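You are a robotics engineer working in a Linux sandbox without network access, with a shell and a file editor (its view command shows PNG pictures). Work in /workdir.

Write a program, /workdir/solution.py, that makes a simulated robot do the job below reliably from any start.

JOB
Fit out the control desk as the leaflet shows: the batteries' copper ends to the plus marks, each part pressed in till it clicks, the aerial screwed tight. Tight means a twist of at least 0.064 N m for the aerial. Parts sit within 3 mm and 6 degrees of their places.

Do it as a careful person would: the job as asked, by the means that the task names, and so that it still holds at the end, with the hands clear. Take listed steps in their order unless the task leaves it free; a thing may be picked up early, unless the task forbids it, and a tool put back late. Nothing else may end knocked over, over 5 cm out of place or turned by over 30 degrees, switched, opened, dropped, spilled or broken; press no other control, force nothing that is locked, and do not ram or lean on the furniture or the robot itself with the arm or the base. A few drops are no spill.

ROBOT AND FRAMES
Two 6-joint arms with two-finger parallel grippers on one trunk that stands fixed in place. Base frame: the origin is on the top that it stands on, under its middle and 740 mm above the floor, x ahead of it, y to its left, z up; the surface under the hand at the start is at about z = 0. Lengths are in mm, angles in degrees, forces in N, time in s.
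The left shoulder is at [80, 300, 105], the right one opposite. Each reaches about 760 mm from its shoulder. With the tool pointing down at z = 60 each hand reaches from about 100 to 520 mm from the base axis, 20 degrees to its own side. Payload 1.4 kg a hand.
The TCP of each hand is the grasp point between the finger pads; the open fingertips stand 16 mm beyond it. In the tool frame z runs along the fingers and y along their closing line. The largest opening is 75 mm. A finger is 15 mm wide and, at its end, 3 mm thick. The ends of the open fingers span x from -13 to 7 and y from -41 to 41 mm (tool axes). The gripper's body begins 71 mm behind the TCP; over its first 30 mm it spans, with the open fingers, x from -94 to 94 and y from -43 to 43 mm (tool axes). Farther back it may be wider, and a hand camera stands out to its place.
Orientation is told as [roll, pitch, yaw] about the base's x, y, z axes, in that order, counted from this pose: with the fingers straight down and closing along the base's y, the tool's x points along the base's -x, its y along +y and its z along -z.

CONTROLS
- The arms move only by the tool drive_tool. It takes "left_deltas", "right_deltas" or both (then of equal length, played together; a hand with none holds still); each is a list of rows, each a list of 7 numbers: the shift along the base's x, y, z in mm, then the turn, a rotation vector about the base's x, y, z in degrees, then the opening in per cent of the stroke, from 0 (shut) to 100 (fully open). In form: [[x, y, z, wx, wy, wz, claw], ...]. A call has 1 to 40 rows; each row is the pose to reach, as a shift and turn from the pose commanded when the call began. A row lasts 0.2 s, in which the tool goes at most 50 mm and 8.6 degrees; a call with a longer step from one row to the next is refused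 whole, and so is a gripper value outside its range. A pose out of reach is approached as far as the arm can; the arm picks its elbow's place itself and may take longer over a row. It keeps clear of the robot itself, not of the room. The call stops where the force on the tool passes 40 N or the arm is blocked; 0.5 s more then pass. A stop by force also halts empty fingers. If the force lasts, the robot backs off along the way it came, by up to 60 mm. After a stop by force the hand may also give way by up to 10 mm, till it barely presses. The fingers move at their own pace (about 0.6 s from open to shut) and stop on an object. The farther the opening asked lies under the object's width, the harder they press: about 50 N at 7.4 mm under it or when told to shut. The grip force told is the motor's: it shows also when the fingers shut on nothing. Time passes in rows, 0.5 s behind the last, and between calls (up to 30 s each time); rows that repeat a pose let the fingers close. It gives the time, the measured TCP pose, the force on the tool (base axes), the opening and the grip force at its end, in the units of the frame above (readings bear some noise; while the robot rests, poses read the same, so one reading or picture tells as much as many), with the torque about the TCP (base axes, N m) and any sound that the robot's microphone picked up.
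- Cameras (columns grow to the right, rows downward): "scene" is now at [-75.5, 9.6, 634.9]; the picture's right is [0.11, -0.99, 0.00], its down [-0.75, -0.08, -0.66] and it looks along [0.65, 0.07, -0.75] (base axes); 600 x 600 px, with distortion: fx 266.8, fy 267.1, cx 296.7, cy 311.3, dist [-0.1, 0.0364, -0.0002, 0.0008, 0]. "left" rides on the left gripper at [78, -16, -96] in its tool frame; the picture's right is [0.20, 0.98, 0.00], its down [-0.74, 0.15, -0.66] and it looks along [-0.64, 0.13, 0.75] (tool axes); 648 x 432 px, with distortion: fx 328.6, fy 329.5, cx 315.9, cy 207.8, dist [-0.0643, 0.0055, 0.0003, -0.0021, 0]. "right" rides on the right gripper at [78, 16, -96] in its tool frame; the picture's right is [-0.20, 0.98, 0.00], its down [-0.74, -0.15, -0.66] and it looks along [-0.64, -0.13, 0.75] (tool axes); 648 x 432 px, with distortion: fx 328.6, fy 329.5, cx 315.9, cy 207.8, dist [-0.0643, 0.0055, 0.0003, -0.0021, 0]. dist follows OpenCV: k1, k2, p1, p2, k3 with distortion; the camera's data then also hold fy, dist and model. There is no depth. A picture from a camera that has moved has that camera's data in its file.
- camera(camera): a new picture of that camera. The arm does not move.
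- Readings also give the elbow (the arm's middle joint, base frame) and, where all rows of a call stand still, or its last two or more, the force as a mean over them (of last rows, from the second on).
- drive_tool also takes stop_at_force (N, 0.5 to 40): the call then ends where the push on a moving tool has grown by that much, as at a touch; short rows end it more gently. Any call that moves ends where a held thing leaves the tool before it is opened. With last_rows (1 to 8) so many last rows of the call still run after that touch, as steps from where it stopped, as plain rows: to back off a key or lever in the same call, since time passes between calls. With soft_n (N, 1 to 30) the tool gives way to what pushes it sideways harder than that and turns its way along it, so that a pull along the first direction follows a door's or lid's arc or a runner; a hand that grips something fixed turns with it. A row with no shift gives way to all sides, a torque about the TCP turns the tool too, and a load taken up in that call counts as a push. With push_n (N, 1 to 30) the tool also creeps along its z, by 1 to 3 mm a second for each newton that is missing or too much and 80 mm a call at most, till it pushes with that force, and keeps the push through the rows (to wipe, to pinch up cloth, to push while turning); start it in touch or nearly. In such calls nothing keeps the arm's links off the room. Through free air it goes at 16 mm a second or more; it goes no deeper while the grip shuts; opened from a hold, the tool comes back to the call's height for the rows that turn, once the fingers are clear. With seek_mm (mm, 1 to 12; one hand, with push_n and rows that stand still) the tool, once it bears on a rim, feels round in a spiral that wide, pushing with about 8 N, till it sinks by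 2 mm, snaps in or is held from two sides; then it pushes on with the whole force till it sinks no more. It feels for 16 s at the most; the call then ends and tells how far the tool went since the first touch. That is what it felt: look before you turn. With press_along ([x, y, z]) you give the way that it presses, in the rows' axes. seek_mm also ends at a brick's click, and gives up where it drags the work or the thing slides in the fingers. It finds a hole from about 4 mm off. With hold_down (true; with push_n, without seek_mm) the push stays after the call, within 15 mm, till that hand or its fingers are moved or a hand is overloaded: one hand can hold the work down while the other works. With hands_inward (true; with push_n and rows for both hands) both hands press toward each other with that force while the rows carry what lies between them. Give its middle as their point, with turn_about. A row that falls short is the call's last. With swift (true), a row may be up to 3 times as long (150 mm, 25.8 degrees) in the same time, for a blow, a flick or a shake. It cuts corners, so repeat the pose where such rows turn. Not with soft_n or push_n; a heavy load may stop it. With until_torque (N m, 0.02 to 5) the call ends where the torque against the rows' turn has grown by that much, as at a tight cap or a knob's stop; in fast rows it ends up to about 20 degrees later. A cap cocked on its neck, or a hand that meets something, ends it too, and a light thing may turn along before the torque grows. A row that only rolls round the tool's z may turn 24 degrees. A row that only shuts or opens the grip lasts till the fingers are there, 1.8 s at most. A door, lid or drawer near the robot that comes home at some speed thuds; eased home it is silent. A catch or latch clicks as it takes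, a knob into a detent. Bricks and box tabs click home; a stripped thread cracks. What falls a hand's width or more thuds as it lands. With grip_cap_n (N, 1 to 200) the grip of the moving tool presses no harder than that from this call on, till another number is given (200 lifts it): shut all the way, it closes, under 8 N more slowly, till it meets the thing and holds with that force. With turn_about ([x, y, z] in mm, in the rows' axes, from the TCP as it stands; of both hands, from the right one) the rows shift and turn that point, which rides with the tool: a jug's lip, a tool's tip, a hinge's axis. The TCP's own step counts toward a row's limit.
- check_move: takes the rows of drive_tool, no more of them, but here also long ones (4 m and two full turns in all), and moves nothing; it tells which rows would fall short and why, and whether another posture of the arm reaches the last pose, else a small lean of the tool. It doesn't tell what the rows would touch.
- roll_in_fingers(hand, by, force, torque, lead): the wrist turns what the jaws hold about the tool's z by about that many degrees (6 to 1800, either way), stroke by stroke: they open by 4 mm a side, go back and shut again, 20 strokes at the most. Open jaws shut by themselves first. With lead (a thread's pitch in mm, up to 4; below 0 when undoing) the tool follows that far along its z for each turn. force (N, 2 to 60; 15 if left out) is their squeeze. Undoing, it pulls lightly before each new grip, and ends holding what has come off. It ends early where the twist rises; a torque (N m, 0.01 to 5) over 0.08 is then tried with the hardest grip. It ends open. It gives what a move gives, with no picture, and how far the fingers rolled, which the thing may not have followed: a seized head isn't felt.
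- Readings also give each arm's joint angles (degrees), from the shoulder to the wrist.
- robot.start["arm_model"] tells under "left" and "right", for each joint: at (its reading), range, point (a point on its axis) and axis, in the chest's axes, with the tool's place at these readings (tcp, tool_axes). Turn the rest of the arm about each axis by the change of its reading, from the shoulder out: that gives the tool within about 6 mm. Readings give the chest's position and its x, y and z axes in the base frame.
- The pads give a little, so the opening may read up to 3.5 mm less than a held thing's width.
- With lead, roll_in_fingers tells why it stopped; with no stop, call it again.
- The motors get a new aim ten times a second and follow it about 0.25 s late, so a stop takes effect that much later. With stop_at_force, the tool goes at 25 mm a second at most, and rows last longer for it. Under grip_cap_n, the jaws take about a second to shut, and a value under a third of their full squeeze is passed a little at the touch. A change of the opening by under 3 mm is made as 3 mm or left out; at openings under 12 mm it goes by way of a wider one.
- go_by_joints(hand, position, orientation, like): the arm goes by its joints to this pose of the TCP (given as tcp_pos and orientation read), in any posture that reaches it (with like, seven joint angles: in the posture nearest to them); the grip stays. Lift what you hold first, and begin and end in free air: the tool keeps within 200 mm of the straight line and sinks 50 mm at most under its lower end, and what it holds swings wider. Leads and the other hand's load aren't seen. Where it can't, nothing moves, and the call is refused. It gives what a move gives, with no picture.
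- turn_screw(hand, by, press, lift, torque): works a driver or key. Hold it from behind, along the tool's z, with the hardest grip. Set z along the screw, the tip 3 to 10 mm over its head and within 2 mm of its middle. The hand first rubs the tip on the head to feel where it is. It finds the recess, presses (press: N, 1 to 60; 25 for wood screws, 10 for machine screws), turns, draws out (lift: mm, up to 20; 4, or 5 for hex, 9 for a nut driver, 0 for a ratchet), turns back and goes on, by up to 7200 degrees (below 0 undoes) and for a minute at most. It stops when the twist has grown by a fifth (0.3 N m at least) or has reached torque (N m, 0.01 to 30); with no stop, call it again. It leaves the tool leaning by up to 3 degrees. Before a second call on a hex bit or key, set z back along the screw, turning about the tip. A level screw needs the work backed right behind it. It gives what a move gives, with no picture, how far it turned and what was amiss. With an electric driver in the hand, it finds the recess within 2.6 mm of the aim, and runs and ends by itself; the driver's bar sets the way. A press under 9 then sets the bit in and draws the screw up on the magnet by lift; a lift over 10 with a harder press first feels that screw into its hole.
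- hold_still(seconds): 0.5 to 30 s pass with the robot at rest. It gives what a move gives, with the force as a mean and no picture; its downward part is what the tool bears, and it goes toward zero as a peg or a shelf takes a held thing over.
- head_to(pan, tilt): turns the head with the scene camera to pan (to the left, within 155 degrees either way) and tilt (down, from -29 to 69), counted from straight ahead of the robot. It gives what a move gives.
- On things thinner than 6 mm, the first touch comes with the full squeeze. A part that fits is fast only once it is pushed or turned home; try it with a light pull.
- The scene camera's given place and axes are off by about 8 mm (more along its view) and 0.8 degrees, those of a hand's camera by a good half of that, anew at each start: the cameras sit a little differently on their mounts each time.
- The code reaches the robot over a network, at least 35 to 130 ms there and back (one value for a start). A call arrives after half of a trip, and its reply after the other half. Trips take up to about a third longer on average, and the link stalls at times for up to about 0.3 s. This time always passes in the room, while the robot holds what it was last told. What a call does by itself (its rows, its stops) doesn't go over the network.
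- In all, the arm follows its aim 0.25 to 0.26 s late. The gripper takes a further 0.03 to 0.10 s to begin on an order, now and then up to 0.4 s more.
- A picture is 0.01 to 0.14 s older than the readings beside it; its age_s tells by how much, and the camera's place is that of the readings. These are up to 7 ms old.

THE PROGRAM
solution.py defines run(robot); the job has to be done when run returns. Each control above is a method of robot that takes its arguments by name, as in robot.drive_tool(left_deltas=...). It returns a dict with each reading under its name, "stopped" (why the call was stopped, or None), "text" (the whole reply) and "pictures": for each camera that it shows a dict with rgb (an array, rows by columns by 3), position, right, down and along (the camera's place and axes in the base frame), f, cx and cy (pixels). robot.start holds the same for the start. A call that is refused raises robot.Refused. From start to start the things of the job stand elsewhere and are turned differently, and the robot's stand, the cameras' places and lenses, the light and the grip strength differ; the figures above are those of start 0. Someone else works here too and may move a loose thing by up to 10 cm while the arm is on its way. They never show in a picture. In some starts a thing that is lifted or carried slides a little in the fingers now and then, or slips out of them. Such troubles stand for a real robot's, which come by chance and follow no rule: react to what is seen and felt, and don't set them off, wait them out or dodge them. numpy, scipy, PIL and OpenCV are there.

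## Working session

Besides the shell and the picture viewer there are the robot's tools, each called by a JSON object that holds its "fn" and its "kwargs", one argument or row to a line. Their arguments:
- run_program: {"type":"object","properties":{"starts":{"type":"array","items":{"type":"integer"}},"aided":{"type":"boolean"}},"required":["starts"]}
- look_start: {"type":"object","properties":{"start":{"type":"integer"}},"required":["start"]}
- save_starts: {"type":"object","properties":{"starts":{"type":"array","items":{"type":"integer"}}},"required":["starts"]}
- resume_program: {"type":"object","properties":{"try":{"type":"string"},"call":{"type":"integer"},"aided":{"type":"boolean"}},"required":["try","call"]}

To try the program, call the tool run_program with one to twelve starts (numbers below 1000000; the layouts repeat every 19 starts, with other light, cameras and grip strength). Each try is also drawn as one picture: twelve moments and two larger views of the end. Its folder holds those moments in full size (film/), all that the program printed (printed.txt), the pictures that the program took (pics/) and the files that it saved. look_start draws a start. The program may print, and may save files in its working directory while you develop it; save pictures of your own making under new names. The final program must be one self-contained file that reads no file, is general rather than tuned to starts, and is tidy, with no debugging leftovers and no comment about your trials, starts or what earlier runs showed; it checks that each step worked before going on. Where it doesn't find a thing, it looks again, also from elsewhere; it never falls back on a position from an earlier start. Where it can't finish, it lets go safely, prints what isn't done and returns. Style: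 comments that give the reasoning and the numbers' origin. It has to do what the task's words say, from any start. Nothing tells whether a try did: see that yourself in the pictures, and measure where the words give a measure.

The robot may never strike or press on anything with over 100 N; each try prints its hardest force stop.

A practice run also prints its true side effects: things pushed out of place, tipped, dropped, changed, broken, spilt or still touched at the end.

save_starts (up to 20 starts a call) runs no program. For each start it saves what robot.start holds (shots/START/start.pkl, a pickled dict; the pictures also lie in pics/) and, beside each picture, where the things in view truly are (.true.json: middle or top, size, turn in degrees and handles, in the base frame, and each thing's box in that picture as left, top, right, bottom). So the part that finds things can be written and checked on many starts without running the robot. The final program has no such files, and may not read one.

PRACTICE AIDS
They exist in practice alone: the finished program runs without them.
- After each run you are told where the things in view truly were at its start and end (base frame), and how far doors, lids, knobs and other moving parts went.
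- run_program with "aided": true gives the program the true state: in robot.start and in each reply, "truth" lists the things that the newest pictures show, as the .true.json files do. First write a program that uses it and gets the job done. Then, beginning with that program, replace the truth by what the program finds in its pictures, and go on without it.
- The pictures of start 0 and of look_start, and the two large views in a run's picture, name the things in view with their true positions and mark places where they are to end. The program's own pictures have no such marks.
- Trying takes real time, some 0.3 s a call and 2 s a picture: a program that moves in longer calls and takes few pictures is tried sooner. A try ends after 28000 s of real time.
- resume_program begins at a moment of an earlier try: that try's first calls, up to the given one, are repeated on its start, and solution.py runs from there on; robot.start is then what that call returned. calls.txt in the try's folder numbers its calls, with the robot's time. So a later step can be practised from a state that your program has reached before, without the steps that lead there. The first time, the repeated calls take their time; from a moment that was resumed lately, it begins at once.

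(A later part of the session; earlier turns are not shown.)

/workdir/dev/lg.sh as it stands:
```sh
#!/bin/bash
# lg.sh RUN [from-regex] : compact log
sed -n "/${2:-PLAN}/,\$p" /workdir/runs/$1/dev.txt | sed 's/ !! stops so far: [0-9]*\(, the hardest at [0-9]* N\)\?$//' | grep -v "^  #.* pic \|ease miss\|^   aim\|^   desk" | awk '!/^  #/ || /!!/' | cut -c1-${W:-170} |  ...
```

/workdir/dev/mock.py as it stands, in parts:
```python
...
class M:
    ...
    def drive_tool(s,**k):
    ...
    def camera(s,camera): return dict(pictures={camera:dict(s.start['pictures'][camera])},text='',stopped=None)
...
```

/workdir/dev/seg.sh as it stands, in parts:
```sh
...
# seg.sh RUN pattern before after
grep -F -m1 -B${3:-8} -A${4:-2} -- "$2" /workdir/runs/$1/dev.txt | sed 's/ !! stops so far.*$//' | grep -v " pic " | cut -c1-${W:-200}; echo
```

```bash
cd /workdir; cat src/78*.py src/79*.py
```

```text
# ---------------------------------------------------------------------------
# Bringing a part into its socket and pressing it home
# ---------------------------------------------------------------------------

CAPTURE = 1.3  # mm; the sockets' play and the parts' chamfers take up this much
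TOUCH = 5.0  # N; enough to slide a part in, too little to tilt it in the fingers on a rim
PRESS_STEPS = (12, 20, 27, 34, 41, 48, 55, 62)  # N as commanded; friction and the links' give take about a third
PRESS_LIMIT = 33.0  # N as read; push fits need up to 30, and a call stops at 40


def in_socket(seat, seen):
    """Whether a part that is seen this far from its seat (shift and turn) is in the socket."""
    sunk = seat.depth - 3 - seen[2]  # the deeper it is below the rim, the less else can speak against that
    return sunk > 0 and norm(seen[:2]) < 2.5 + 0.3 * sunk and norm(seen[3:]) < 6 + 0.3 * sunk


class Misjudgement:
    """By how much the pictures may misplace the held part against its socket, as weights on a grid of errors.

    The error is largest along the line of sight. Each touch on the rim, whose height is known, narrows it down.
    """

    def __init__(self, sight):
        self.errors = np.stack(grid(*[np.arange(-6, 6.1, 0.4)] * 3), 1)
        along = self.errors @ sight
        self.weights = np.exp(-0.5 * ((along / 2) ** 2 + (norm(self.errors) ** 2 - along**2) / 0.8**2))

    def entered(self, seen, depth, tested=0.0):
        """The chance that the part is in its socket, given where it is seen to have come to rest.

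        tested: from this chance on the matter is put to the test, so if the search then goes on, it was the rim.
        """
        true = seen - self.errors
        aside, height = norm(true[:, :2]), true[:, 2]
        inside = 0.5 * np.exp(-0.5 * (aside / 0.6) ** 2) * ramp(height, depth - 1.2, depth - 2.4) / depth
        on_rim = 0.04 * np.exp(-0.5 * ((height - depth) / 0.6) ** 2) * ramp(aside, 0.5 * CAPTURE, 1.3 * CAPTURE) + 3e-4
        chance = self.weights @ inside / (self.weights @ (inside + on_rim))
        self.weights *= on_rim + inside * (chance <= tested)
        self.weights /= self.weights.sum()
        return chance

    def likeliest(self):
        """Where the part should seem to be for the best chance of going in."""
        likely = self.errors[np.argsort(-self.weights)[:400]], np.sort(self.weights)[::-1][:400]
        near = np.exp(-0.5 * (norm(likely[0][:, None, :2] - likely[0][:, :2]) / (0.7 * CAPTURE)) ** 2) * likely[1]
        best = near[near.sum(1).argmax()]
        return best @ likely[0] / best.sum()


class Fitter(Handler):
    def see_desk(self, arm, view, last=None):
        """The desk's pose as this picture has it. last: as it was seen from nearly the same place."""
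        bench = self.bench
        bare = view.blocked.copy()
        if arm.load is not None:
            view.cover(arm.load.kind.shape.solids, arm.tool @ arm.in_hand, 4)
        if last is None:
            seen = fit(bench.outline, bench.desk, [view], [4, 4, 3, 1, 1, 2], (9, 6, 3, 2))
        else:
            seen = fit(bench.outline, last, [view], [1.5, 1.5, 1.5, 0.5, 0.5, 0.5], (5, 3, 2))
        if seen.share < 0.7:
            searched = search_desk(bench.outline, view, bench.desk, 18, 7.5)
            seen = searched if searched.count > 1.25 * seen.count else seen
        view.blocked = bare
        log("   desk", gap(bench.desk, seen.pose), seen.share, seen.count)  #DEV
        if seen.share < np.interp(seen.count, [12, 13, 30], [1.1, 0.8, 0.5]):  # a close view shows few of its edges
            bench.desk_in_doubt = True
            raise Setback("the desk isn't where it was")
        mm, degrees = apart(bench.desk, level(seen.pose, DESK_TOP))
        if seen.share > 0.7 and seen.count > 40 and (mm > 6 or degrees > 2):  # more than the calibration errs by
            bench.calibration.move_desk(seen.pose)
        return seen.pose

    def sight(self, arm, last=None):
        """Measures the held part and the desk in one picture, so that the arm's own errors drop out."""
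        view = arm.look()
        desk = self.see_desk(arm, view, last)
        self.check_load(arm, view, [(DESK_BODY, desk)])
        keep("lineup", view=view, kind=arm.load.kind.name, pose=arm.load.pose, desk=desk, width=arm.width, tool=arm.tool)  #DEV
        return desk

    def bring_over(self, arm, seat, local):
        """Carries the part to above its socket. Gives the desk as seen from there, and what that view leaves in doubt."""
        self.reach(arm, shift(z=[max(LIFT, seat.depth + 24), 0]) @ self.bench.desk @ local @ inverse(arm.in_hand))
        desk = self.sight(arm)
        return desk, Misjudgement(unit((desk @ local - arm.tool @ arm.mount)[:3, 3]))

    def touch(self, arm, seat, local, desk, aside):
        """Sets the part down on its socket, aiming this far aside, and leaves a light push on it.

        Gives that push, the desk as it is then seen, and how far from its seat the part is seen.
        """
        aim = shift(*(aside + seat.depth * UP))
        log("   aim", aside)  #DEV
        for _ in range(3):  # a part that has swung in the fingers changes the hand's pose, and needs another look
            self.make_sure_of_room(arm, local)
            arm.ease(shift(z=9) @ aim @ desk @ local @ inverse(arm.in_hand), 2)
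            desk = self.sight(arm, desk)
            if (np.array(apart(shift(z=9) @ aim @ desk @ local, arm.load.pose)) < (4.5, 5)).all():
                break
        self.make_sure_of_room(arm, local)
        arm.ease(shift(z=1) @ aim @ desk @ local @ inverse(arm.in_hand), 3)
        arm.lower(seat.depth + 7)
        push = Push(arm)
        push.to(TOUCH)
        desk = self.sight(arm, desk)
        log("   touch", gap(desk @ local, arm.load.pose), "of", seat.depth, "z", arm.tool[2, 3])  #DEV
        return push, desk, gap(desk @ local, arm.load.pose)[:3]

    def lift_off(self, arm, seat, push, seen):
        push.to(0.0)
        if not arm.rise(max(seat.depth + 6 - seen[2], 6), 4.0):
            raise Setback(f"the {seat.kind.name} sticks in its socket")

    def make_sure_of_room(self, arm, local):
        if not self.has_room(arm, self.bench.desk @ local):
            raise Setback(f"the {arm.load.kind.name} can't be fitted as it lies in the fingers")

    def press(self, arm, push, steps=PRESS_STEPS):
        """Pushes harder step by step until the part clicks."""
        try:
            for force in steps:
                if arm.clicked or arm.force[2] > PRESS_LIMIT:
                    break
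                push.to(force)
        except Stopped:
            push.force = 0.0  # the robot has taken its command back
        finally:
            push.release()

    def press_in(self, arm, seat, local):
        """Sets the part on its socket again and again till it is in, and presses when that is likely."""
        desk, error = self.bring_over(arm, seat, local)
        for count in range(7):
            push, desk, seen = self.touch(arm, seat, local, desk, error.likeliest())
            tested = 0.2 if count < 2 else 0.001
            chance = error.entered(seen, seat.depth, tested)
            log("   chance", chance)  #DEV
            if chance > tested or arm.clicked:
                with suppress(OutOfReach):  # on the rim, a hard push would swing it in the fingers
                    self.press(arm, push, PRESS_STEPS if chance > 0.2 else PRESS_STEPS[:2])
                if arm.clicked:
                    return
                desk = self.sight(arm, desk)
                seen = gap(desk @ local, arm.load.pose)
                log("   pressed", seen)  #DEV
                if in_socket(seat, seen):
                    return
            self.lift_off(arm, seat, push, seen)
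        raise Setback(f"the {seat.kind.name} doesn't go into its socket")

    def fit_in(self, arm, seat, feel):
        """Brings the held part into its socket by the method feel, lets it go and looks at it."""
        bench, thing = self.bench, arm.load
        pose = self.best_pose(arm, (bench.desk @ seat.local)[None], LEEWAY)
        if pose is None:
            raise Setback(f"the {seat.kind.name} can't be fitted as it lies in the fingers")
        tool = pose @ inverse(arm.in_hand)
        arm.sounds.clear()
        with self.trying(arm, tool):
            try:
                feel(arm, seat, inverse(bench.desk) @ pose)
            except Setback:
                away = apart(arm.tool, tool)[0]
                if arm.width < 2:
                    bench.mark(seat, away < 60)  # it may have dropped in; the next step looks at that
                    raise
                if away > 25 or not arm.clicked and arm.rise(LIFT):  # a part that is fast has to be let go there
                    raise
        bench.mark(seat, True)
        bench.things.remove(thing)
        seat.home = arm.clicked and seat.kind is not AERIAL
        self.let_go(arm)
        self.inspect(arm, seat)

    def inspect(self, arm, seat):
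        """Checks, with the hand clear, that the part is on its seat. Gives the desk as seen, and how much too high the part sits."""
        view = arm.look()
        desk = self.see_desk(arm, view)
        view.blockers = [(DESK_BODY, desk)]
        found = max((fit(seat.kind.shape, shift(z=high) @ desk @ seat.local, [view], [0.7, 0.7, 4, 2, 2, 2], (8, 5, 3, 2))
                     for high in ([0] if seat.home else [0, seat.depth / 2])), key=lambda each: each.share)
        log("   seated", gap(desk @ seat.local, found.pose), found.share, colour_match(view, seat.kind, found.pose))  #DEV
        keep("seated", view=view, kind=seat.kind.name, pose=found.pose, desk=desk, width=arm.width, tool=arm.tool)  #DEV
        if found.share + colour_match(view, seat.kind, found.pose) < (0.55 if seat.home else 0.75):  # 1 or more is usual
            self.bench.empty(seat)
            raise Setback(f"the {seat.kind.name} isn't in its seat")
        return desk, gap(desk @ seat.local, found.pose)[2]

    def press_again(self, seat):
        """Grips a part that is in its socket but hasn't clicked, and presses it once more.

        It isn't pulled out, as the desk would come along.
        """
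        bench, name = self.bench, seat.kind.name
        costs, tools = fit_costs(bench, self.arms, seat, seat)
        side, hold = np.unravel_index(costs.argmin(), costs.shape)
        if costs.min() == np.inf:
            bench.failures.clear()
            raise Setback(f"neither hand can get at the {name}")
        arm = self.arms[side]
        plan = Plan(costs.min(), Thing(seat.kind), arm, hold, tools[side, hold])
        log("PRESS", name, arm.hand, hold, costs.min())  #DEV
        with self.trying(arm, plan.tool):
            self.reach(arm, way_in(plan.tool, plan.back)[[3, 0]], plan.width + 2 * SLACK)
            desk, high = self.inspect(arm, seat)
            arm.sounds.clear()
            self.take_hold(plan, shift(z=np.clip(high, 0, seat.depth)) @ desk @ inverse(bench.desk) @ plan.tool)
            try:
                arm.play([arm.read])  # the part has drawn the hand to its middle
                self.press(arm, Push(arm))
            finally:
                seat.home = arm.clicked
                self.let_go(arm)
            seat.presses += 1
            if self.inspect(arm, seat)[1] < 1.5 and not seat.home and seat.presses >= 4:
                print(f"No click was heard from the {name}, but it sits as deep as it should.")
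                seat.home = True
            if not seat.home:
                raise Setback(f"the {name} doesn't click")


# ---------------------------------------------------------------------------
# The aerial: onto its stud, then round and round in strokes of the wrist
# ---------------------------------------------------------------------------

THREAD = 1080.0  # degrees from where the thread takes to where it is tight
THREAD_RISE = 3.0  # mm that the aerial sinks on that way
STROKE = 21  # poses, 8 degrees apart
TWIST = 0.08  # N m; ends a stroke. The stop comes late, so the twist goes on rising till the pads slip
SQUEEZE = 36.0  # N; the pads then slip at 0.15 to 0.26 N m: well over the 0.064 asked for, and the thread bears it
SLEEVE = inverse(AERIAL.holds[0])  # how the aerial lies in the fingers that turn it
SLEEVE_OPEN = AERIAL.widths[0] + 2 * SLACK + 2


class Screwer(Fitter):
    turned = 0.0  # degrees that the aerial has been screwed on

    def put_on(self, arm, seat, local):
        """Slips the held aerial over its stud. Nothing clicks here, so this goes by feel: a first touch
        well to the side gives the height of the stud's top, and over the stud it sinks 5 mm below that."""
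        self.turned = 0.0
        desk, error = self.bring_over(arm, seat, local)
        # Along the pads' closing line a touch doesn't swing it in the fingers.
        aside, top = 3.5 * unit(arm.tool[:3, 1] * [1, 1, 0]), -np.inf
        for _ in range(8):
            push, desk, seen = self.touch(arm, seat, local, desk, aside)
            heights = np.array([arm.tool[2, 3], seen[2]])  # as felt and as seen
            if (top - heights > (3.0, 1.5)).all():
                push.to(0.0)
                return
            error.entered(seen, seat.depth)
            self.lift_off(arm, seat, push, seen)
            aside, top = error.likeliest(), heights
        raise Setback("the aerial doesn't go onto its stud")

    def stroke(self, arm, tools):
        """Takes the aerial at the first of the tool poses and turns it till the last, or till the twist rises.

        Ends open and turned back. Gives how far it turned.
        """
        arm.ease(tools[0], 1)
        aims = arm.reading_for(tools)
        aims[:, :3, 3] += (arm.aim - aims[0])[:3, 3]  # the arm's sag stays made up for
        try:
            arm.grip(0, grip_cap_n=SQUEEZE)
            if not 6 < arm.width < AERIAL.widths[0] + 1.5:  # the rod above the sleeve will do as well
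                raise Setback("the fingers missed the aerial")
            start = arm.read
            with suppress(Stopped):
                # Aiming 2.5 mm low keeps a light push on it, so that the thread takes.
                arm.play(shift(z=-2.5) @ aims[[*range(1, len(aims)), -1]], until_torque=TWIST)
            turned = -gap(start, arm.read)[5]
            log("   stroke", turned, self.turned, "M", arm.moment * 1000, "F", arm.force, "w", arm.width, arm.sounds)  #DEV
            self.turned += turned
        finally:
            arm.grip(SLEEVE_OPEN, grip_cap_n=200)
        arm.play(aims[min(max(round(turned / 8), 0), len(aims) - 1)::-1])
        return turned

    def tighten(self, seat):
        """It is tight once, near the thread's end, the twist has stopped three strokes in a row at their start."""
        bench, back = self.bench, back_off(AERIAL, SLEEVE)
        ways = [turning_room(bench, arm, seat, SLEEVE) for arm in self.arms]
        poses, arm = max(zip(ways, self.arms), key=lambda way: min(len(way[0]), STROKE))
        if len(poses) < 4:
            raise Setback("there is no room to turn the aerial")
        holds = poses[max(len(poses) - STROKE, 0) // 2:][:STROKE] @ inverse(SLEEVE)
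        span = 8.0 * (len(holds) - 1)

        def tools(desk):
            return shift(z=THREAD_RISE * max(1 - self.turned / THREAD, 0)) @ desk @ holds

        self.reach(arm, way_in(tools(bench.desk)[0], back)[[3, 0]], SLEEVE_OPEN)
        desk, stops = self.inspect(arm, seat)[0], 0
        self.close_in(arm, tools(desk)[0], back)
        try:
            for _ in range(int(1.5 * THREAD / span) + 6):
                stops = stops + 1 if self.stroke(arm, tools(desk)) < min(0.75 * span, 50) else 0
                if stops == 3:
                    break
                desk = self.see_desk(arm, arm.look(), desk)
            seat.home = stops == 3 and self.turned > 0.8 * THREAD
        finally:
            arm.straight(arm.tool @ shift(*back), 9.0)
        self.inspect(arm, seat)
        if not seat.home:
            raise Setback("the aerial doesn't come tight as it should")
```

```bash
cd /workdir; cat src/75*.py src/55*.py
```

```text
# ---------------------------------------------------------------------------
# Taking a part and setting it down
# ---------------------------------------------------------------------------

LEEWAY = 2.7  # mm and degrees by which a plan's margins may shrink while it is carried out


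class Handler(Surveyor):
    @contextmanager
    def trying(self, arm, tool):
        """What goes wrong at this tool pose counts against it in later plans."""
        try:
            yield
        except Setback as setback:
            self.bench.failures.append((arm.hand, tool, np.inf if isinstance(setback, OutOfReach) else 25.0))
            raise

    def reach(self, arm, tools, opening=None):
        """Goes through free air to the first of these poses, if the others can be reached from there."""
        q = self.bench.calibration.joints(arm.hand, tools)
        if joint_room(q).min() < 0:
            raise OutOfReach("a pose is out of reach")
        self.park(self.other(arm))
        if opening is not None and abs(opening - arm.width) > 5:
            # The robot judges a move by the fingers' present opening, so near its body that is set beforehand.
            if own_clearance(arm.hand, q, arm.spheres(opening)).min() < 15:
                self.travel(arm, PARKED[arm.hand], opening)
        route = self.route(arm, q[0], opening or 0.0)
        if not arm.can_pass(route, tools[1:]):
            raise OutOfReach("the robot won't bring its arm that way")
        self.carry(arm, route, opening)

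    def hover(self, plan):
        """Looks at the thing from just short of the grasp, and gives the grasp as it then is."""
        bench, arm, thing, tool = self.bench, plan.arm, plan.thing, plan.tool
        kind = thing.kind
        for _ in range(3):
            self.reach(arm, way_in(tool, plan.back)[[3, 0, 4]], plan.width + 2 * SLACK)
            view = arm.look()
            bench.absorb(view)
            keep("hover", view=view, kind=kind.name, pose=thing.pose, width=arm.width, tool=arm.tool)  #DEV
            if thing not in bench.things or thing.view is not view:
                bench.distrust([thing])
                raise Setback(f"the {kind.name} isn't as it was last seen")
            tools = thing.pose @ kind.twins @ inverse(plan.in_hand)
            changes = np.array([apart(tool, each) for each in tools])
            costs = tool_costs(bench, arm, thing, tools, plan.in_hand, plan.width, LEEWAY) + 0.1 * changes[:, 1]
            log("   hover", kind.name, thing.place, "moved", changes[costs.argmin()], "cost", costs.min(), "score", thing.score, "rise", thing.rise)  #DEV
            if costs.min() > plan.cost + 40:
                raise Setback(f"there is no room to take the {kind.name} that way")
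            tool = tools[costs.argmin()]
            if (changes[costs.argmin()] < (15, 20)).all():
                break
        return tool

    def close_in(self, arm, tool, back):
        """Goes from a hover to the grasp."""
        arm.straight(tool @ shift(*back))
        arm.straight(tool @ shift(*0.55 * back))
        with suppress(OutOfReach):  # falling short by a millimetre or two does no harm
            arm.ease(tool, 3)
        if apart(arm.tool, tool)[0] > 4.5:
            arm.straight(tool @ shift(*back))
            raise Setback("the fingers don't get to their place")

    def take_hold(self, plan, tool):
        arm = plan.arm
        self.close_in(arm, tool, plan.back)
        arm.grip(0)
        if abs(arm.width - plan.width + 1.5) > 4:  # the pads give by up to 3.5 mm
            self.leave(arm, max(arm.width, plan.width), plan.back)
            raise Setback(f"the fingers missed the {plan.thing.kind.name}")
        # The pads centre the part and square it, so only a miss along them or about their closing line lasts.
        miss = gap(plan.in_hand, inverse(arm.tool) @ tool @ plan.in_hand)
        arm.load, arm.in_hand = plan.thing, nudged(plan.in_hand, miss * [1, 0, 1, 0, 1, 0])
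        arm.earlier, arm.taken_at = [], arm.tool

    def take(self, plan):
        arm, thing = plan.arm, plan.thing
        with self.trying(arm, plan.tool):
            tool = self.hover(plan)
            self.bench.doubt(thing)  # till it is seen in the fingers
            self.take_hold(plan, shift(z=thing.rise) @ tool)
            if not arm.rise(LIFT):
                self.feel_load(arm)
                self.let_go(arm)
                raise Setback(f"the {thing.kind.name} sticks fast")
            self.check_load(arm, arm.look())

    def check_load(self, arm, view, blockers=()):
        """Finds how the part lies in the fingers, as it may have slid or swung."""
        self.feel_load(arm)
        kind, in_tool = arm.load.kind, copy.copy(view)
        in_tool.pose, in_tool.blockers = arm.mount, [(solids, inverse(arm.tool) @ pose) for solids, pose in blockers]
        in_hand, score, moved = find_in_hand(in_tool, kind, arm.in_hand, arm.earlier)
        log("   load", gap(arm.in_hand, in_hand), "support", score, "w", arm.width, "moved" * moved)  #DEV
        keep("load", view=view, kind=kind.name, pose=arm.tool @ in_hand, width=arm.width, tool=arm.tool)  #DEV
        if score < 0.05:
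            raise Setback(f"the {kind.name} isn't seen in the fingers")
        arm.in_hand, arm.load.pose = in_hand, arm.tool @ in_hand
        arm.earlier = [in_tool] if moved else [*arm.earlier, in_tool]

    def withdraw(self, arm):
        """Takes a low hand straight up out of whatever it was doing."""
        with suppress(Setback):
            if arm.tool[2, 3] - self.bench.ground().height(arm.tool[:3, 3]) < DESK_HEIGHT + 40:
                arm.rise(LIFT)

    def leave(self, arm, width, back):
        """Opens just enough for a part of this width, and backs off."""
        tool = arm.tool
        arm.play([arm.read])  # a command beyond what the hand touches would make it leap once it is free
        arm.grip(width + 2 * SLACK)
        arm.straight(tool @ shift(*back), 9.0)

    def let_go(self, arm):
        thing, arm.load = arm.load, None
        thing.pose = arm.tool @ arm.in_hand
        self.leave(arm, arm.width + 1.5, back_off(thing.kind, arm.in_hand))

    def has_room(self, arm, pose):
        """Whether the hand can bring the part, as it lies in the fingers, to this pose."""
        return tool_costs(self.bench, arm, arm.load, (pose @ inverse(arm.in_hand))[None], arm.in_hand, arm.width, LEEWAY)[0] < np.inf

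    def best_pose(self, arm, poses, leeway, swings=(0,)):
        """Of these poses and their twins, the one to which the hand can best bring the part; None if there is none.

        swings: by how much the part may come to lean there, about the fingers' closing line.
        """
        poses = (poses[:, None] @ arm.load.kind.twins).reshape(-1, 4, 4)
        for swing in swings if len(poses) else ():
            tools = poses @ inverse(slide(0, 0, swing) @ arm.in_hand)
            costs = tool_costs(self.bench, arm, arm.load, tools, arm.in_hand, arm.width, leeway)
            if costs.min() < np.inf:
                return tools[costs.argmin()] @ arm.in_hand
        return None

    def set_down(self, arm, planned=None):
        """Puts the held part on the ground: as planned if that can be done, else where there is room, or back where it lay."""
        thing = arm.load
        # Even the standing aerial rights itself from twice such a lean.
        pose = None if planned is None else self.best_pose(arm, planned[None], LEEWAY / 2, either_way(0, 3.5, 7))
        as_planned = planned is None or pose is not None
        # A part that has swung in the fingers may have to be put down as it hangs, and settle by itself.
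        hanging = TOOL_DOWN @ arm.in_hand
        hanging[:3, 3] -= apply(hanging, [thing.kind.middle])[0]
        hanging[2, 3] += 6 - apply(hanging, thing.kind.shape.corners)[:, 2].min()
        for rest in [*thing.kind.steady, hanging]:
            if pose is None:
                pose = self.best_pose(arm, free_placements(self.bench, thing, rest, 6), LEEWAY / 2, either_way(0, 7))
        if pose is None:
            pose = arm.taken_at @ arm.in_hand
        tool = pose @ inverse(arm.in_hand)
        with self.trying(arm, tool):
            self.reach(arm, shift(z=[LIFT, 0]) @ tool)
            with suppress(Setback):  # a part that can't be made out in the fingers has to be put down all the more
                self.check_load(arm, arm.look())
            self.feel_load(arm)
            if self.has_room(arm, pose):
                tool = pose @ inverse(arm.in_hand)
            arm.straight(shift(z=8 + max(self.bench.ground().lift(thing.kind, tool @ arm.in_hand), 0)) @ tool, 8.0)
            arm.lower(24)
            log("   down", gap(pose, arm.tool @ arm.in_hand), "as planned" * as_planned)  #DEV
            self.let_go(arm)
        thing.pose, thing.range = settled(thing.kind, thing.pose, self.bench.ground()), np.inf
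        self.bench.absorb(arm.look())
        if not as_planned:
            raise Setback(f"the {thing.kind.name} couldn't be set down as planned")


# ---------------------------------------------------------------------------
# Moving one arm. Poses handed to an Arm are true ones; it turns them into readings.
# ---------------------------------------------------------------------------

ROW_MM, ROW_DEGREES = 42.0, 8.0  # a little under what one row may do
JOINT_STIFFNESS = np.array([80.0, 140.0, 70.0, 10.0, 10.0, 10.0])  # N m / rad, from pressing on a firm top


def poses_between(start, end, mm, degrees):
    """Evenly spaced poses on the straight way to end, the last being end."""
    step = gap(start, end)
    count = int(max(1, np.ceil(norm(step[:3]) / mm), np.ceil(norm(step[3:]) / degrees)))
    return [nudged(start, step * (k + 1) / count) for k in range(count)]


def joints_between(hand, start, end):
    """Joint angles on the straight way through joint space, one row apart."""
    probe = forward(hand, np.linspace(start, end, 9))
    turns = np.degrees(Rotation.from_matrix(probe[1:, :3, :3] @ np.swapaxes(probe[:-1, :3, :3], 1, 2)).magnitude())
    rows = 8 * max(norm(np.diff(probe[:, :3, 3], axis=0)).max() / ROW_MM, turns.max() / ROW_DEGREES)
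    return np.linspace(start, end, int(np.ceil(max(rows, abs(end - start).max() / 12, 1))) + 1)[1:]


class Setback(Exception):
    """A step didn't work out; the job goes on from whatever is seen next."""


class Stopped(Setback):
    """A call ended before its last row."""


class OutOfReach(Setback):
    pass


class Arm:
    def __init__(self, robot, hand, calibration):
        self.robot, self.hand, self.calibration = robot, hand, calibration
        self.mount, self.balance = nominal_mount(hand), np.ones(3)
        self.opening = OPEN  # as asked for
        self.load = None  # the Thing in the fingers
        self.in_hand = STILL  # its pose in the tool's frame
        self.earlier = []  # the views in which it lay so
        self.taken_at = STILL  # the tool's pose when it took hold
        self.sounds = []
        self.note(robot.start)
        self.aim = self.read  # the commanded pose, which the rows count from

    def listen(self, reply):
        self.sounds += [line for line in reply.get("text", "").splitlines() if line.startswith("heard")]
        return reply

    @property
    def clicked(self):
        return any(word in sound for sound in self.sounds for word in ("snap", "click"))

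    def note(self, reply):
        self.read = shift(*reply[self.hand + "_tcp_pos"])
        turn = Rotation.from_euler("xyz", reply[self.hand + "_orientation"], degrees=True)
        self.read[:3, :3] = turn.as_matrix() @ TOOL_DOWN[:3, :3]
        self.q = solve(self.hand, self.read)
        self.width = reply[self.hand + "_gripper_width"]
        self.force = np.array(reply[self.hand + "_wrist_force"])
        self.moment = np.array(reply[self.hand + "_moment"])  #DEV

    @property
    def tool(self):
        return self.calibration.tool(self.hand, self.q)

    def reading_for(self, tool):
        reading = forward(self.hand, self.calibration.joints(self.hand, tool))
        if not np.isfinite(reading).all():
            raise OutOfReach("a pose is out of reach")
        return reading

    def spheres(self, opening=0.0):
        """The hand and what it holds, in the tool's frame."""
        own = hand_spheres(self.hand, max(self.width, opening))
        return own if self.load is None else np.r_[own, carried(self.in_hand, self.load.kind.spheres)]

    def rows(self, aims):
        return [[*map(float, gap(self.aim, aim)), 100 * self.opening / OPEN] for aim in aims]

    def play(self, aims, opening=None, **options):
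        """Drives through the aims, one a row. The fingers go to a new opening half way."""
        aims = [pose for a, b in zip([self.aim, *aims], aims) for pose in poses_between(a, b, 48.0, 8.4)]
        kept = len(aims) // 2
        while len(aims):
            rows = self.rows(aims[:40])
            if opening is not None and kept < len(rows):
                self.opening = float(np.clip(opening, 0, OPEN))
                rows[max(kept, 0):] = self.rows(aims[max(kept, 0):40])
            # A rotation vector wraps round at half a turn, so a call ends before that.
            count = next((k for k, row in enumerate(rows) if norm(row[3:6]) > 170), len(rows))
            reply = self.listen(self.robot.drive_tool(**{self.hand + "_deltas": rows[:count]}, **options))
            self.note(reply)
            self.aim, aims, kept = aims[count - 1], aims[count:], kept - count
            if reply["stopped"]:
                self.aim = self.read
                raise Stopped(reply["stopped"])
            if "out of reach" in reply["text"]:
                self.aim = self.read
                raise OutOfReach("the arm fell short of a pose")

    def along(self, route):
        """The aims along a route of read joint angles."""
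        route = [solve(self.hand, self.aim), *route]
        return forward(self.hand, np.concatenate([joints_between(self.hand, a, b) for a, b in zip(route, route[1:])]))

    def follow(self, route, opening=None):
        """Drives through free air."""
        self.play(self.along(route), opening)
        mm, degrees = apart(self.aim, self.read)
        if mm > 6 or degrees > 2.5:  # more than friction explains: an earlier stop has moved the commanded pose
            self.aim = self.read

    def allows(self, aims):
        """Whether the robot itself would go through these aims. It only has to be asked near its own body."""
        if own_clearance(self.hand, solve(self.hand, np.array(aims)), self.spheres()).min() > 45:
            return True
        return "short" not in self.listen(self.robot.check_move(**{self.hand + "_deltas": self.rows(aims)}))["text"]

    def can_pass(self, route, tools):
        """Whether it would follow the route and then go through these poses."""
        aims = self.along(route)
        return self.allows([*aims[::-1][::len(aims) // 30 + 1][::-1], *self.reading_for(tools)])

    def straight(self, tool, mm=12.0):
        self.play(poses_between(self.aim, self.reading_for(tool), mm, 5.0))

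    def rise(self, height, mm=7.0):
        """Goes straight up, and tells whether the hand did rise. A part that holds it down would drag the desk along."""
        start = self.tool
        with suppress(Stopped):
            self.straight(shift(z=height) @ start, mm)
        return (self.tool - start)[2, 3] > 0.5 * height - 3

    def ease(self, tool, steps):
        """Goes to the pose in a few short calls. Friction leaves the hand a millimetre or two
        off its command, so each call also makes up for most of the last one's miss."""
        start, way = self.read, gap(self.read, self.reading_for(tool))
        for done in range(steps):
            miss = gap(self.read, nudged(start, way * done / steps))
            self.play(poses_between(self.aim, nudged(self.aim, way / steps + 0.7 * miss), 6.0, 3.0))
        log("    ease miss", gap(self.tool, tool))  #DEV

    def lower(self, most):
        """Goes straight down in short steps until the hand no longer follows. Friction alone can hold back one step, but not two."""
        heights = [np.inf, self.read[2, 3]]
        for _ in np.arange(0, most, 2.5):
            self.play([shift(z=-2.5) @ self.aim])
            heights.append(self.read[2, 3])
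            if heights[-3] - heights[-1] < 2.0:
                break

    def pushing(self, aim, force):
        """The command that makes the soft joints push the held part straight down while the hand stays at aim."""
        q = solve(self.hand, aim)
        tools = forward(self.hand, q + np.r_[np.zeros((1, 6)), 0.1 * np.eye(6)])
        heights = apply(tools @ self.in_hand, [self.load.kind.middle])[:, 0, 2]
        levers = np.degrees(heights[0] - heights[1:]) / 0.1 / 1000  # m
        return forward(self.hand, np.clip(q + np.degrees(force * levers / JOINT_STIFFNESS), JOINT_MIN + 1, JOINT_MAX - 1))

    def grip(self, opening, **options):
        self.play([self.aim], opening, **options)

    def view(self, picture, tool=None):
        tool = self.tool if tool is None else tool
        view = View(picture, tool @ self.mount, self.balance)
        cover_hand(view, tool, self.width)
        return view

    def look(self):
        return self.view(self.listen(self.robot.camera(camera=self.hand))["pictures"][self.hand])


class Push:
    """A downward push, from where the arm has been lined up."""

    def __init__(self, arm):
        self.arm, self.rest, self.force = arm, arm.aim, 0.0

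    def to(self, force):
        arm = self.arm
        self.rest = shift(z=arm.read[2, 3] - self.rest[2, 3]) @ self.rest  # it follows the part as that sinks
        aims = [arm.aim]
        for step in np.linspace(self.force, force, max(4, int(abs(force - self.force) / 5) + 2))[1:]:
            aims += poses_between(aims[-1], arm.pushing(self.rest, step), 25.0, ROW_DEGREES)
        if force > self.force and not arm.allows(aims):
            raise OutOfReach("the arm can't push there")
        self.force = force
        arm.play(aims[1:] + aims[-1:])

    def release(self):
        """The links bend under a hard push, so the height at rest is only read under a light one."""
        if self.force > 8:
            self.to(2.0)
        self.to(0.0)
```

```bash
cd /workdir; for s in 119 120; do echo == $s; W=200 dev/lg.sh 025_start$s "PLAN arming" | sed -n '1,/PLAN joystick/p' | tail -40; done; grep -v "drive_tool$\|camera$\|check_move$" runs/026_start124/calls.txt | head
```

```text
== 119
PLAN arming plug [ 168.5 -345.6   17.9] right 23 130.76 True
  #324 check r 30r [ -88.1 -325.7  -54.4   -1.2    0.1  140.6   45.1] t None !! right hand would fall short: row 23 (row 23: joint 6 at its end (1 is at the shoulder); short by 6.0 mm and 220.0 degree
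SETBACK the robot won't bring its arm that way
PLAN arming plug [ 168.5 -345.6   17.9] right 23 138.95 True
  #325 check r 30r [ -87.1 -328.4  -56.    14.4  -11.6  139.6   45.1] t None !! right hand would fall short: row 23 (row 23: joint 6 at its end (1 is at the shoulder); short by 6.0 mm and 222.0 degree
SETBACK the robot won't bring its arm that way
PLAN arming plug [ 168.5 -345.6   17.9] right 23 165.06 True
  #328 check r 12r [-111.2   60.3 -345.1   30.1   32.2  -33.4   58.7] t None !! every row is in reach
   hover arming plug [ 166.2 -347.    17.9] moved [2.8 0.4] cost 27.51 score 0.65 rise -3.07
   load [ 0.1 -0.5 -0.6 -0.   0.1 -0.6] support 0.86 w 34.3 moved
  #339 check r 13r [120.9  29.7 -32.6   2.   16.9  85.2   0. ] t None !! every row is in reach
   load [ 0.  -0.  -0.1  0.1  0.1 -0. ] support 0.87 w 34.3 
   down [-0.4 -1.4 -3.8 -0.3 -0.2 -0.1] as planned
    found arming plug [ 288.2 -318.1   14.6] up [-0.  1. -0.] 0.86 ['arming plug']
PLAN arming plug [ 288.2 -318.1   17.9] right 7 49.56 False
   hover arming plug [ 289.1 -319.6   17.9] moved [1.7 0.1] cost 7.63 score 0.86 rise -2.43
   load [-0.  -0.2 -0.4 -0.2 -0.5  0.2] support 0.85 w 16.7 moved
   load [0. 0. 0. 0. 0. 0.] support 0.86 w 16.7 
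   load [ 0.1  0.  -0.1  0.   0.4 -0. ] support 0.83 w 16.7 moved
   load [-0. -0. -0. -0. -0.  0.] support 0.82 w 16.7 moved
   touch [ 1.9  1.4 10.6  0.6 -0.5  0.2] of 13 z 80.03
   chance 0.43
  #378 check r 4r [-28.2 -30.4 -38.2  -8.    7.4   0.3   0. ] t None !! every row is in reach
  #380 check r 5r [-36.6 -39.6 -38.   -9.1   8.4   0.3   0. ] t None !! right hand would fall short: row 5 (row 5: the arm would meet the robot's body; short by 15.0 mm and 3.0 degrees; no clear postu
   load [-1.6 -0.   2.2 -0.  -3.9  0. ] support 0.8 w 16.7 moved
   pressed [ 3.   1.8  5.9  2.7 -3.3  0.4]
   seated [ 0.3 -0.3  6.   0.2 -1.   0. ] 0.81 0.62
PRESS arming plug right 2 2.32
   seated [-0.2  0.   5.2  1.5 -1.2 -0. ] 0.76 0.52
   seated [-0.5 -0.3  1.5  1.9 -0.5 -0. ] 0.85 0.52
SETBACK the arming plug doesn't click
PRESS arming plug right 2 2.33
   seated [-0.4 -0.5  1.3  1.5 -0.4 -0. ] 0.83 0.53
  #418 drive r 4r [-16.3 -16.9 -21.6  -4.5   4.3  -0.    0. ] t 556.4 [303.2 -51.3  74. ] [  0.  -16.2  53.7] [ 3.8  2.9 12.4] 16.3 !! heard: snap
   seated [-0.1  0.   0.4  2.1  0.4  0. ] 0.9 0.53
PLAN joystick module [ 390.7 -107.5   24.8] right 5 91.22 True
== 120
PLAN arming plug [ 213.7 -293.1   17.9] right 12 133.2 True
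  #336 check r 11r [-121.3 -252.9  -51.9    0.5   16.5  -16.4   45.7] t None !! every row is in reach
   hover arming plug [ 212.9 -294.6   17.9] moved [1.7 0.2] cost 9.89 score 0.6 rise -1.69
   load [ 0.4 -0.7  1.5  0.  -3.4 -0.2] support 0.53 w 16.4 moved
   load [0. 0. 0. 0. 0. 0.] support 0.57 w 16.4 
   down [ 0.1 -1.  -3.6 -0.4 -0.2  0.1] as planned
    found arming plug [ 384.5 -226.    14.1] up [-0.  1. -0.] 0.59 ['arming plug']
    found arming plug [ 384.9 -221.    17.6] up [-0.  1. -0.] 0.77 ['arming plug']
PLAN arming plug [ 384.9 -221.    17.9] right 7 51.33 False
   hover arming plug [ 383.7 -222.8   17.9] moved [2.  0.9] cost 8.96 score 0.77 rise -3.53
   load [ 1.4 -0.5  0.5 -0.1 -0.3  0.1] support 0.91 w 16.4 moved
   load [ 0.1 -0.  -0.1  0.1 -0.1 -0.1] support 0.93 w 16.4 
   load [0. 0. 0. 0. 0. 0.] support 0.93 w 16.4 
   load [0. 0. 0. 0. 0. 0.] support 0.91 w 16.4 
   touch [ 2.8  0.9 10.4  0.3 -0.7 -0.2] of 13 z 83.55
   chance 0.28
  #388 check r 4r [-44.7 -30.4 -37.6  -7.   10.3   0.1   0. ] t None !! every row is in reach
  #389 drive r 4r [-44.7 -30.4 -37.6  -7.   10.3   0.1   0. ] t 596.4 [359.6 -99.5  85.7] [  3.7 -57.   27.4] [-2.2 -1.2  3.1] 16.4 !! stops so far: 1 stopped in row 4 (right hand): the arm was blocke
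   load [-0.6  0.1  1.4  0.  -0.9 -0. ] support 0.79 w 16.4 moved
   pressed [ 1.4 -0.5  6.2  0.3 -1.7 -0.7]
   seated [ 0.1  0.   6.1  1.1 -1.1 -0.1] 0.92 0.62
PRESS arming plug right 2 2.29
   seated [-0.2  0.   4.   1.5 -0.4 -0. ] 0.52 0.53
   seated [-0.1 -0.3  3.7  2.  -0.8 -0.1] 0.64 0.54
SETBACK the arming plug doesn't click
PRESS arming plug right 2 2.36
   seated [ 0.  -0.3  3.6  1.6 -0.7  0. ] 0.62 0.52
  #428 drive r 4r [-12.4  -9.1 -12.8  -2.3   3.    0.    0. ] t 640.8 [367.8 -97.8  69.7] [  1.8 -16.9  43.8] [-0.2  0.5 17.1] 16.4 !! heard: snap stops so far: 1
   seated [-0.1 -0.1  0.3  2.2 -0.6 -0. ] 0.91 0.54
PLAN joystick module [ 278.3 -196.9   37.4] right 1 20.82 False
```

```bash
cd /workdir; cat dev/devtools.py 2>/dev/null | head -80; ls dev | head -150 | tr '\n' ' '; awk '$2>520 && $2<860' runs/026_start124/calls.txt | awk '{printf "%s:%s%s ", $1, $2, ($4=="camera"?"C":($4=="check_move"?"K":""))}'
```

```text
import pickle as _pickle, time as _time, json as _json
np.set_printoptions(precision=1, suppress=True, linewidth=220)
_LOG = open("dev.txt", "w")
def log(*a):
    print(*[round(float(x), 2) if isinstance(x, (float, np.floating)) else x for x in a], file=_LOG); _LOG.flush()
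_KEEP = open("keep.pkl", "wb")
def keep(tag, **k):
    """dumps records; Views are stored without their pixels (pics/ has them, in order)"""
    def slim(v):
        if isinstance(v, View):
            return dict(n=v.picture.get("n"), cam=v.picture.get("cam"), pose=v.pose, balance=v.balance)
        return v
    _pickle.dump((tag, {a: slim(b) for a, b in k.items()}), _KEEP); _KEEP.flush()
class Spy:
    def __init__(s, robot):
        s.r = robot; s.start = robot.start; s.Refused = robot.Refused; s.n = 0; s.pics = 0; s.truth = list(robot.start.get("truth", [])); s.t = 0
    def __getattr__(s, name):
        def call(**k):
            r = getattr(s.r, name)(**k); s.n += 1
            if "truth" in r: s.truth = r["truth"]
            if name == "camera":
                s.pics += 1; r["pictures"][k["camera"]].update(n=s.pics, cam=k["camera"]); log(f"  #{s.n} pic {s.pics} {k['camera']}"); return r
            h = k.get("hand") or ("left" if "left_deltas" in k else "right" if "right_deltas" in k else s.__dict__.get("h", "left")); s.h = h
            extra = [l for l in r["text"].split("\n") if not l.startswith(("left_", "right_", "time", "chest", "head", "left joints", "right joints")) and l.strip()]
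            s.t = r.get("time", s.t)
            log(f"  #{s.n} {name[:5]} {h[0]}", *[f"{len(b)}r {np.round(b[-1], 1)}" if "deltas" in a else f"{a}={b}" for a, b in k.items() if a != "hand"], "t", r.get("time"),
                *[np.array(r[h + "_" + a]) for a in ("tcp_pos", "orientation", "wrist_force", "gripper_width")] if "time" in r else [], *(["!!"] + extra if extra else []))
            return r
        return call
C0.pkl C1.pkl ba0.py ba1.py badhovers.pkl base0.py build.py campose.pkl caps.pkl caps1.pkl caps2.pkl chk.py cl.sh data.py devtools.py e1.py e2.py e3.py e4.py ed.py exp1.py exp10.py exp11.py exp2.py exp3.py exp4.py exp5.py exp6.py exp7.py exp8.py exp9.py fg.py fg2.py final_candidate_021.py final_candidate_026.py flag.py handmodel.py kc.pkl kc.py kc2.py kin0.py layouts.py lg.sh lib.py lib018.py lib021b.py lib025.py mock.py mont.py own.pkl plan_view.py plugs.pkl probe.pkl probe2.pkl probe3.pkl probe4.pkl pv.py radios.pkl radioviews.pkl seg.sh seqs.py shape_aerial.pkl shape_arming.pkl shape_battery.pkl shape_cover.pkl shape_joystick.pkl shape_radio.pkl shape_trim.pkl shapefit.py sol020.py src_v1 t1.py t10.py t11.py t12.py t13.py t14.py t15.py t16.py t17.py t18.py t19.py t2.py t20.py t21.py t22.py t23.py t24.py t25.py t26.py t27.py t28.py t29.py t3.py t30.py t31.py t32.py t33.py t34.py t35.py t36.py t37.py t38.py t39.py t4.py t40.py t41.py t42.py t43.py t44.py t45.py t46.py t47.py t48.py t49.py t5.py t50.py t51.py t52.py t53.py t54.py t55.py t56.py t57.py t58.py t59.py t6.py t60.py t61.py t62.py t63.py t64.py t65.py t66.py t67.py t68.py t69.py t7.py t70.py t71.py t72.py t73.py t74.py t75.py t76.py t77.py t78.py t79.py t8.py t80.py 369:520.9 370:521.7 371:522.5 372:522.6C 373:524.0 374:524.9 375:525.7 376:526.5 377:527.3 378:528.1 379:529.6 380:529.7C 381:531.3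 382:533.2 383:534.6 384:534.8C 385:537.4 386:538.6 387:539.6 388:540.8 389:540.9C 390:543.0 391:543.9 392:544.0C 393:545.1 394:545.9 395:546.8 396:547.6 397:548.4 398:549.2 399:550.6 400:550.7C 401:553.8 402:555.3 403:555.4K 404:556.5 405:558.0 406:558.0C 407:560.0 408:560.8 409:562.7 410:562.8C 411:565.2 412:565.4C 413:566.6 414:567.6 415:568.6 416:569.7 417:570.7 418:571.8 419:572.6 420:574.0 421:575.4 422:576.9 423:578.3 424:579.8 425:581.2 426:584.1 427:585.5 428:586.3 429:588.2 430:590.0 431:590.1C 432:591.4 433:591.5C 434:592.5 435:593.5 436:594.5 437:595.6 438:596.6 439:597.6 440:598.4 441:599.8 442:601.3 443:602.7 444:604.1 445:605.6 446:607.0 447:609.9 448:611.3 449:612.1 450:613.1 451:615.0 452:615.1C 453:617.0 454:617.2C 455:618.2 456:619.2 457:620.3 458:621.3 459:622.4 460:623.4 461:624.2 462:625.7 463:627.1 464:628.5 465:630.0 466:631.4 467:632.8 468:635.7 469:637.1 470:637.9 471:639.0 472:640.9 473:641.0C 474:643.2 475:643.4C 476:644.4 477:645.4 478:646.4 479:647.4 480:648.4 481:649.5 482:650.3 483:651.7 484:653.2 485:654.6 486:656.1 487:657.5 488:659.0 489:661.8 490:663.3 491:664.1 492:665.1 493:667.0 494:667.1C 495:670.4 496:670.5C 497:671.9 498:672.9 499:674.0 500:675.0 501:676.0 502:677.0 503:678.8 504:678.9C 505:684.9 506:685.0C 507:686.6 508:687.5 509:688.3 510:689.1 511:690.0 512:690.8 513:691.8 514:693.4 515:693.5C 516:698.0 517:702.8 518:702.9C 519:704.2 520:705.3 521:706.3 522:707.3 523:708.3 524:709.4 525:711.3 526:711.4C 527:715.7 528:715.9C 529:718.5 530:719.5 531:719.8C 532:722.5 533:723.4 534:724.2 535:725.0 536:725.8 537:726.7 538:727.7 539:728.6 540:730.0 541:730.1C 542:733.2 543:734.7 544:736.2 545:738.2 546:739.6 547:740.5 548:741.5 549:743.3 550:743.4C 551:747.5 552:747.6C 553:748.5 554:749.6 555:750.6 556:751.6 557:752.6 558:753.7 559:755.5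 560:755.6C 561:756.9K 562:760.1 563:760.2C 564:762.4 565:763.2 566:764.2 567:765.0 568:765.9 569:766.7 570:767.5 571:768.3 572:769.3 573:771.0 574:771.1C 575:774.2 576:774.3C 577:779.9 578:782.1 579:782.2C 580:788.1 581:789.9 582:790.3K 583:795.0 584:795.1C 585:796.1 586:797.1 587:798.1 588:799.1 589:800.1 590:801.2 591:803.1 592:803.2C 593:809.6 594:809.7C 595:811.4 596:812.2 597:813.1 598:813.9 599:814.7 600:815.5 601:816.4 602:817.2 603:818.0 604:819.0 605:820.6 606:820.8C 607:825.2 608:825.3C 609:826.3 610:827.3 611:828.3 612:829.4 613:830.4 614:831.5 615:833.3 616:833.4C 617:837.6 618:837.7C 619:840.5 620:841.5 621:841.7C 622:844.4 623:845.2 624:846.0 625:846.9 626:847.7 627:848.5 628:849.4 629:850.2 630:851.7 631:851.8C 632:854.9 633:856.4 634:857.8 635:859.2 
```

```bash
cd /workdir; grep -h "heard" runs/02*/dev.txt | grep "stopped" | sed 's/.*!!//' | cut -c1-220 | head; echo; grep -h "heard" runs/02*/dev.txt | sed 's/.*!!//; s/stops so far.*//' | sort | uniq -c | sort -rn | head -20
cat > solution.py <<'EOF'
def run(robot):
    print(robot.start["text"])
    print([t for t in robot.start.get("truth", []) if "plug" in str(t)])
    r = robot.camera(camera="scene")
    print(r["text"])
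    print([t for t in r.get("truth", []) if "plug" in str(t)])
EOF
```

```text
 heard: snap stops so far: 1 stopped in row 5 (right hand): the arm was blocked; the commanded pose is now the measured one
 heard: snap stops so far: 1, the hardest at 40 N stopped in row 3 (right hand): the force on the tool passed its limit at 40 N (the readings are from after the stop); the commanded pose is now the measured one
 heard: snap stops so far: 1 stopped in row 4 (right hand): the arm was blocked; the commanded pose is now the measured one
 heard: snap stops so far: 1 stopped in row 4 (right hand): the arm was blocked; the commanded pose is now the measured one
 heard: snap stops so far: 1 stopped in row 4 (right hand): the arm was blocked; the commanded pose is now the measured one

    461  heard: snap
     53  heard: snap 
```

{"fn": "resume_program", "kwargs": {
  "try": "026_start124",
  "call": 404,
  "aided": true
}}

```text
start 124: the program ran to its end; ended at 557 s after 1 calls; force stops 1, the hardest at 41 N; side effects: co key is still touched; picture: runs/027_start124/film.png
truly, at the start (base frame, mm): control desk middle [330.0, 40.0, 35.0], turned -90.0 degrees; battery middle [205.0, 317.0, 16.0], turned -150.0 degrees; battery middle [255.0, 245.0, 16.0], turned 90.0 degrees; battery middle [446.0, 81.0, 16.0], turned 48.0 degrees; battery middle [410.0, 256.0, 16.0], turned -42.0 degrees; battery cover middle [416.0, -245.0, 20.0], turned -101.0 degrees; radio module middle [278.0, -239.0, 22.0], turned -122.0 degrees; trim knob middle [212.0, -130.0, 19.0], turned -90.0 degrees; arming plug middle [234.0, -191.0, 18.0], turned 49.0 degrees; joystick module middle [438.0, 154.0, 25.0], turned 140.0 degrees; joystick module middle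 [450.0, 21.0, 25.0], turned -82.0 degrees; aerial middle [350.0, 318.0, 55.0], turned -90.0 degrees; teal t-shirt middle [293.0, -461.0, 32.0], its own corners (two of the hem, then the upper outer ends) [[214.0, -465.0, 1.0], [286.0, -457.0, 1.0], [342.0, -559.0, 1.0], [238.0, -384.0, 1.0]], the middle of its top edge [377.0, -483.0, 5.0], 21% lying open; radio board middle [320.0, 40.0, 12.0], turned -90.0 degrees; duster middle [281.0, 564.0, 18.0], its own corners [[375.0, 616.0, 5.0], [372.0, 529.0, 10.0], [190.0, 557.0, 1.0], [243.0, 650.0, 1.0]], 25% lying open; control desk leaflet middle [598.0, 54.0, 133.0], turned -88.0 degrees
truly, at the end (base frame, mm): control desk middle [330.0, 40.0, 35.0], turned -90.0 degrees; battery middle [295.0, 68.0, 32.0], turned -90.0 degrees; battery middle [329.0, 68.0, 32.0], turned -90.0 degrees; battery cover middle [312.0, 40.0, 52.0], turned -90.0 degrees; radio module middle [376.0, 72.0, 50.0], turned -90.0 degrees; trim knob middle [374.0, 6.0, 59.0], turned -137.0 degrees; arming plug middle [375.0, -48.0, 52.0], turned -178.0 degrees; joystick module middle [438.0, 154.0, 25.0], turned 137.0 degrees; joystick module middle [450.0, 21.0, 25.0], turned -78.0 degrees; aerial middle [350.0, 318.0, 55.0], turned -90.0 degrees; radio board middle [320.0, 40.0, 12.0], turned -90.0 degrees; control desk leaflet middle [598.0, 54.0, 133.0], turned -88.0 degrees; teal t-shirt middle [293.0, -461.0, 32.0], its own corners (two of the hem, then the upper outer ends) [[214.0, -465.0, 1.0], [286.0, -457.0, 1.0], [342.0, -559.0, 1.0], [238.0, -384.0, 1.0]], the middle of its top edge [377.0, -483.0, 5.0], 21% lying open; duster middle [281.0, 564.0, 18.0], its own corners [[375.0, 616.0, 5.0], [372.0, 529.0, 10.0], [190.0,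 557.0, 1.0], [243.0, 650.0, 1.0]], 25% lying open
time: 556.5
left_tcp_pos: [281.3, 403.9, 411.2]
left_orientation: [0.6, -60.1, 24.9]
left_wrist_force: [0.3, 0.2, -0.1]
left_moment: [-0.05, -0.01, -0.02]
left_gripper_width: 52.2
left_grip_force: 0.0
left_joint angles: [-24.7, -20.3, 0.0, 64.9, 75.3, 90.7, 0.1]
left_elbow: [-4.9, 270.1, 353.2]
right_tcp_pos: [368.7, -48.2, 73.6]
right_orientation: [-3.1, -51.3, 34.2]
right_wrist_force: [-0.7, 0.0, 3.7]
right_moment: [0.0, 0.04, -0.07]
right_gripper_width: 16.4
right_grip_force: 60.6
right_joint angles: [42.6, -1.3, 0.0, 131.1, -0.5, 99.6, 5.3]
right_elbow: [70.0, -291.0, 369.1]
right joints allow a turn about the tool's z of: [110.0, -120.0]
chest position: [0.2, 0.1, 105.0]
chest axes: [[1.0, -0.0001, 0.0], [0.0001, 1.0, 0.0], [0.0, 0.0, 1.0]]
head pan, tilt: [2.3, 53.6]
stops so far: 2, the hardest at 41 N
stopped in row 3 (right hand): the force on the tool passed its limit at 41 N (the readings are from after the stop); the commanded pose is now the measured one
[{'name': 'arming plug', 'centre': [375.0, -48.0, 52.0], 'size': [18.0, 18.0, 36.0], 'yaw': -178.0, 'tilt': 3, 'foot_top_z': [34.0, 70.0]}]
taken
[]
```

```bash
cd /workdir; cat > solution.py <<'EOF'
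def run(robot):
    def tr(r): return [(t["name"], t["centre"], t.get("tilt"), t.get("foot_top_z")) for t in r.get("truth", []) if t["name"] in ("arming plug", "control desk")]
    print(robot.start["text"])
    print(tr(robot.start))
    for k in range(12):
        r = robot.drive_tool(right_deltas=[[0, 0, 2.5, 0, 0, 0, 0]] * 2)
        c = robot.camera(camera="right")
        print(r["right_tcp_pos"], r["right_wrist_force"], r["right_gripper_width"], [l for l in r["text"].splitlines() if "heard" in l or "stopped" in l], tr(c))
EOF
```

```text
(no output)
```

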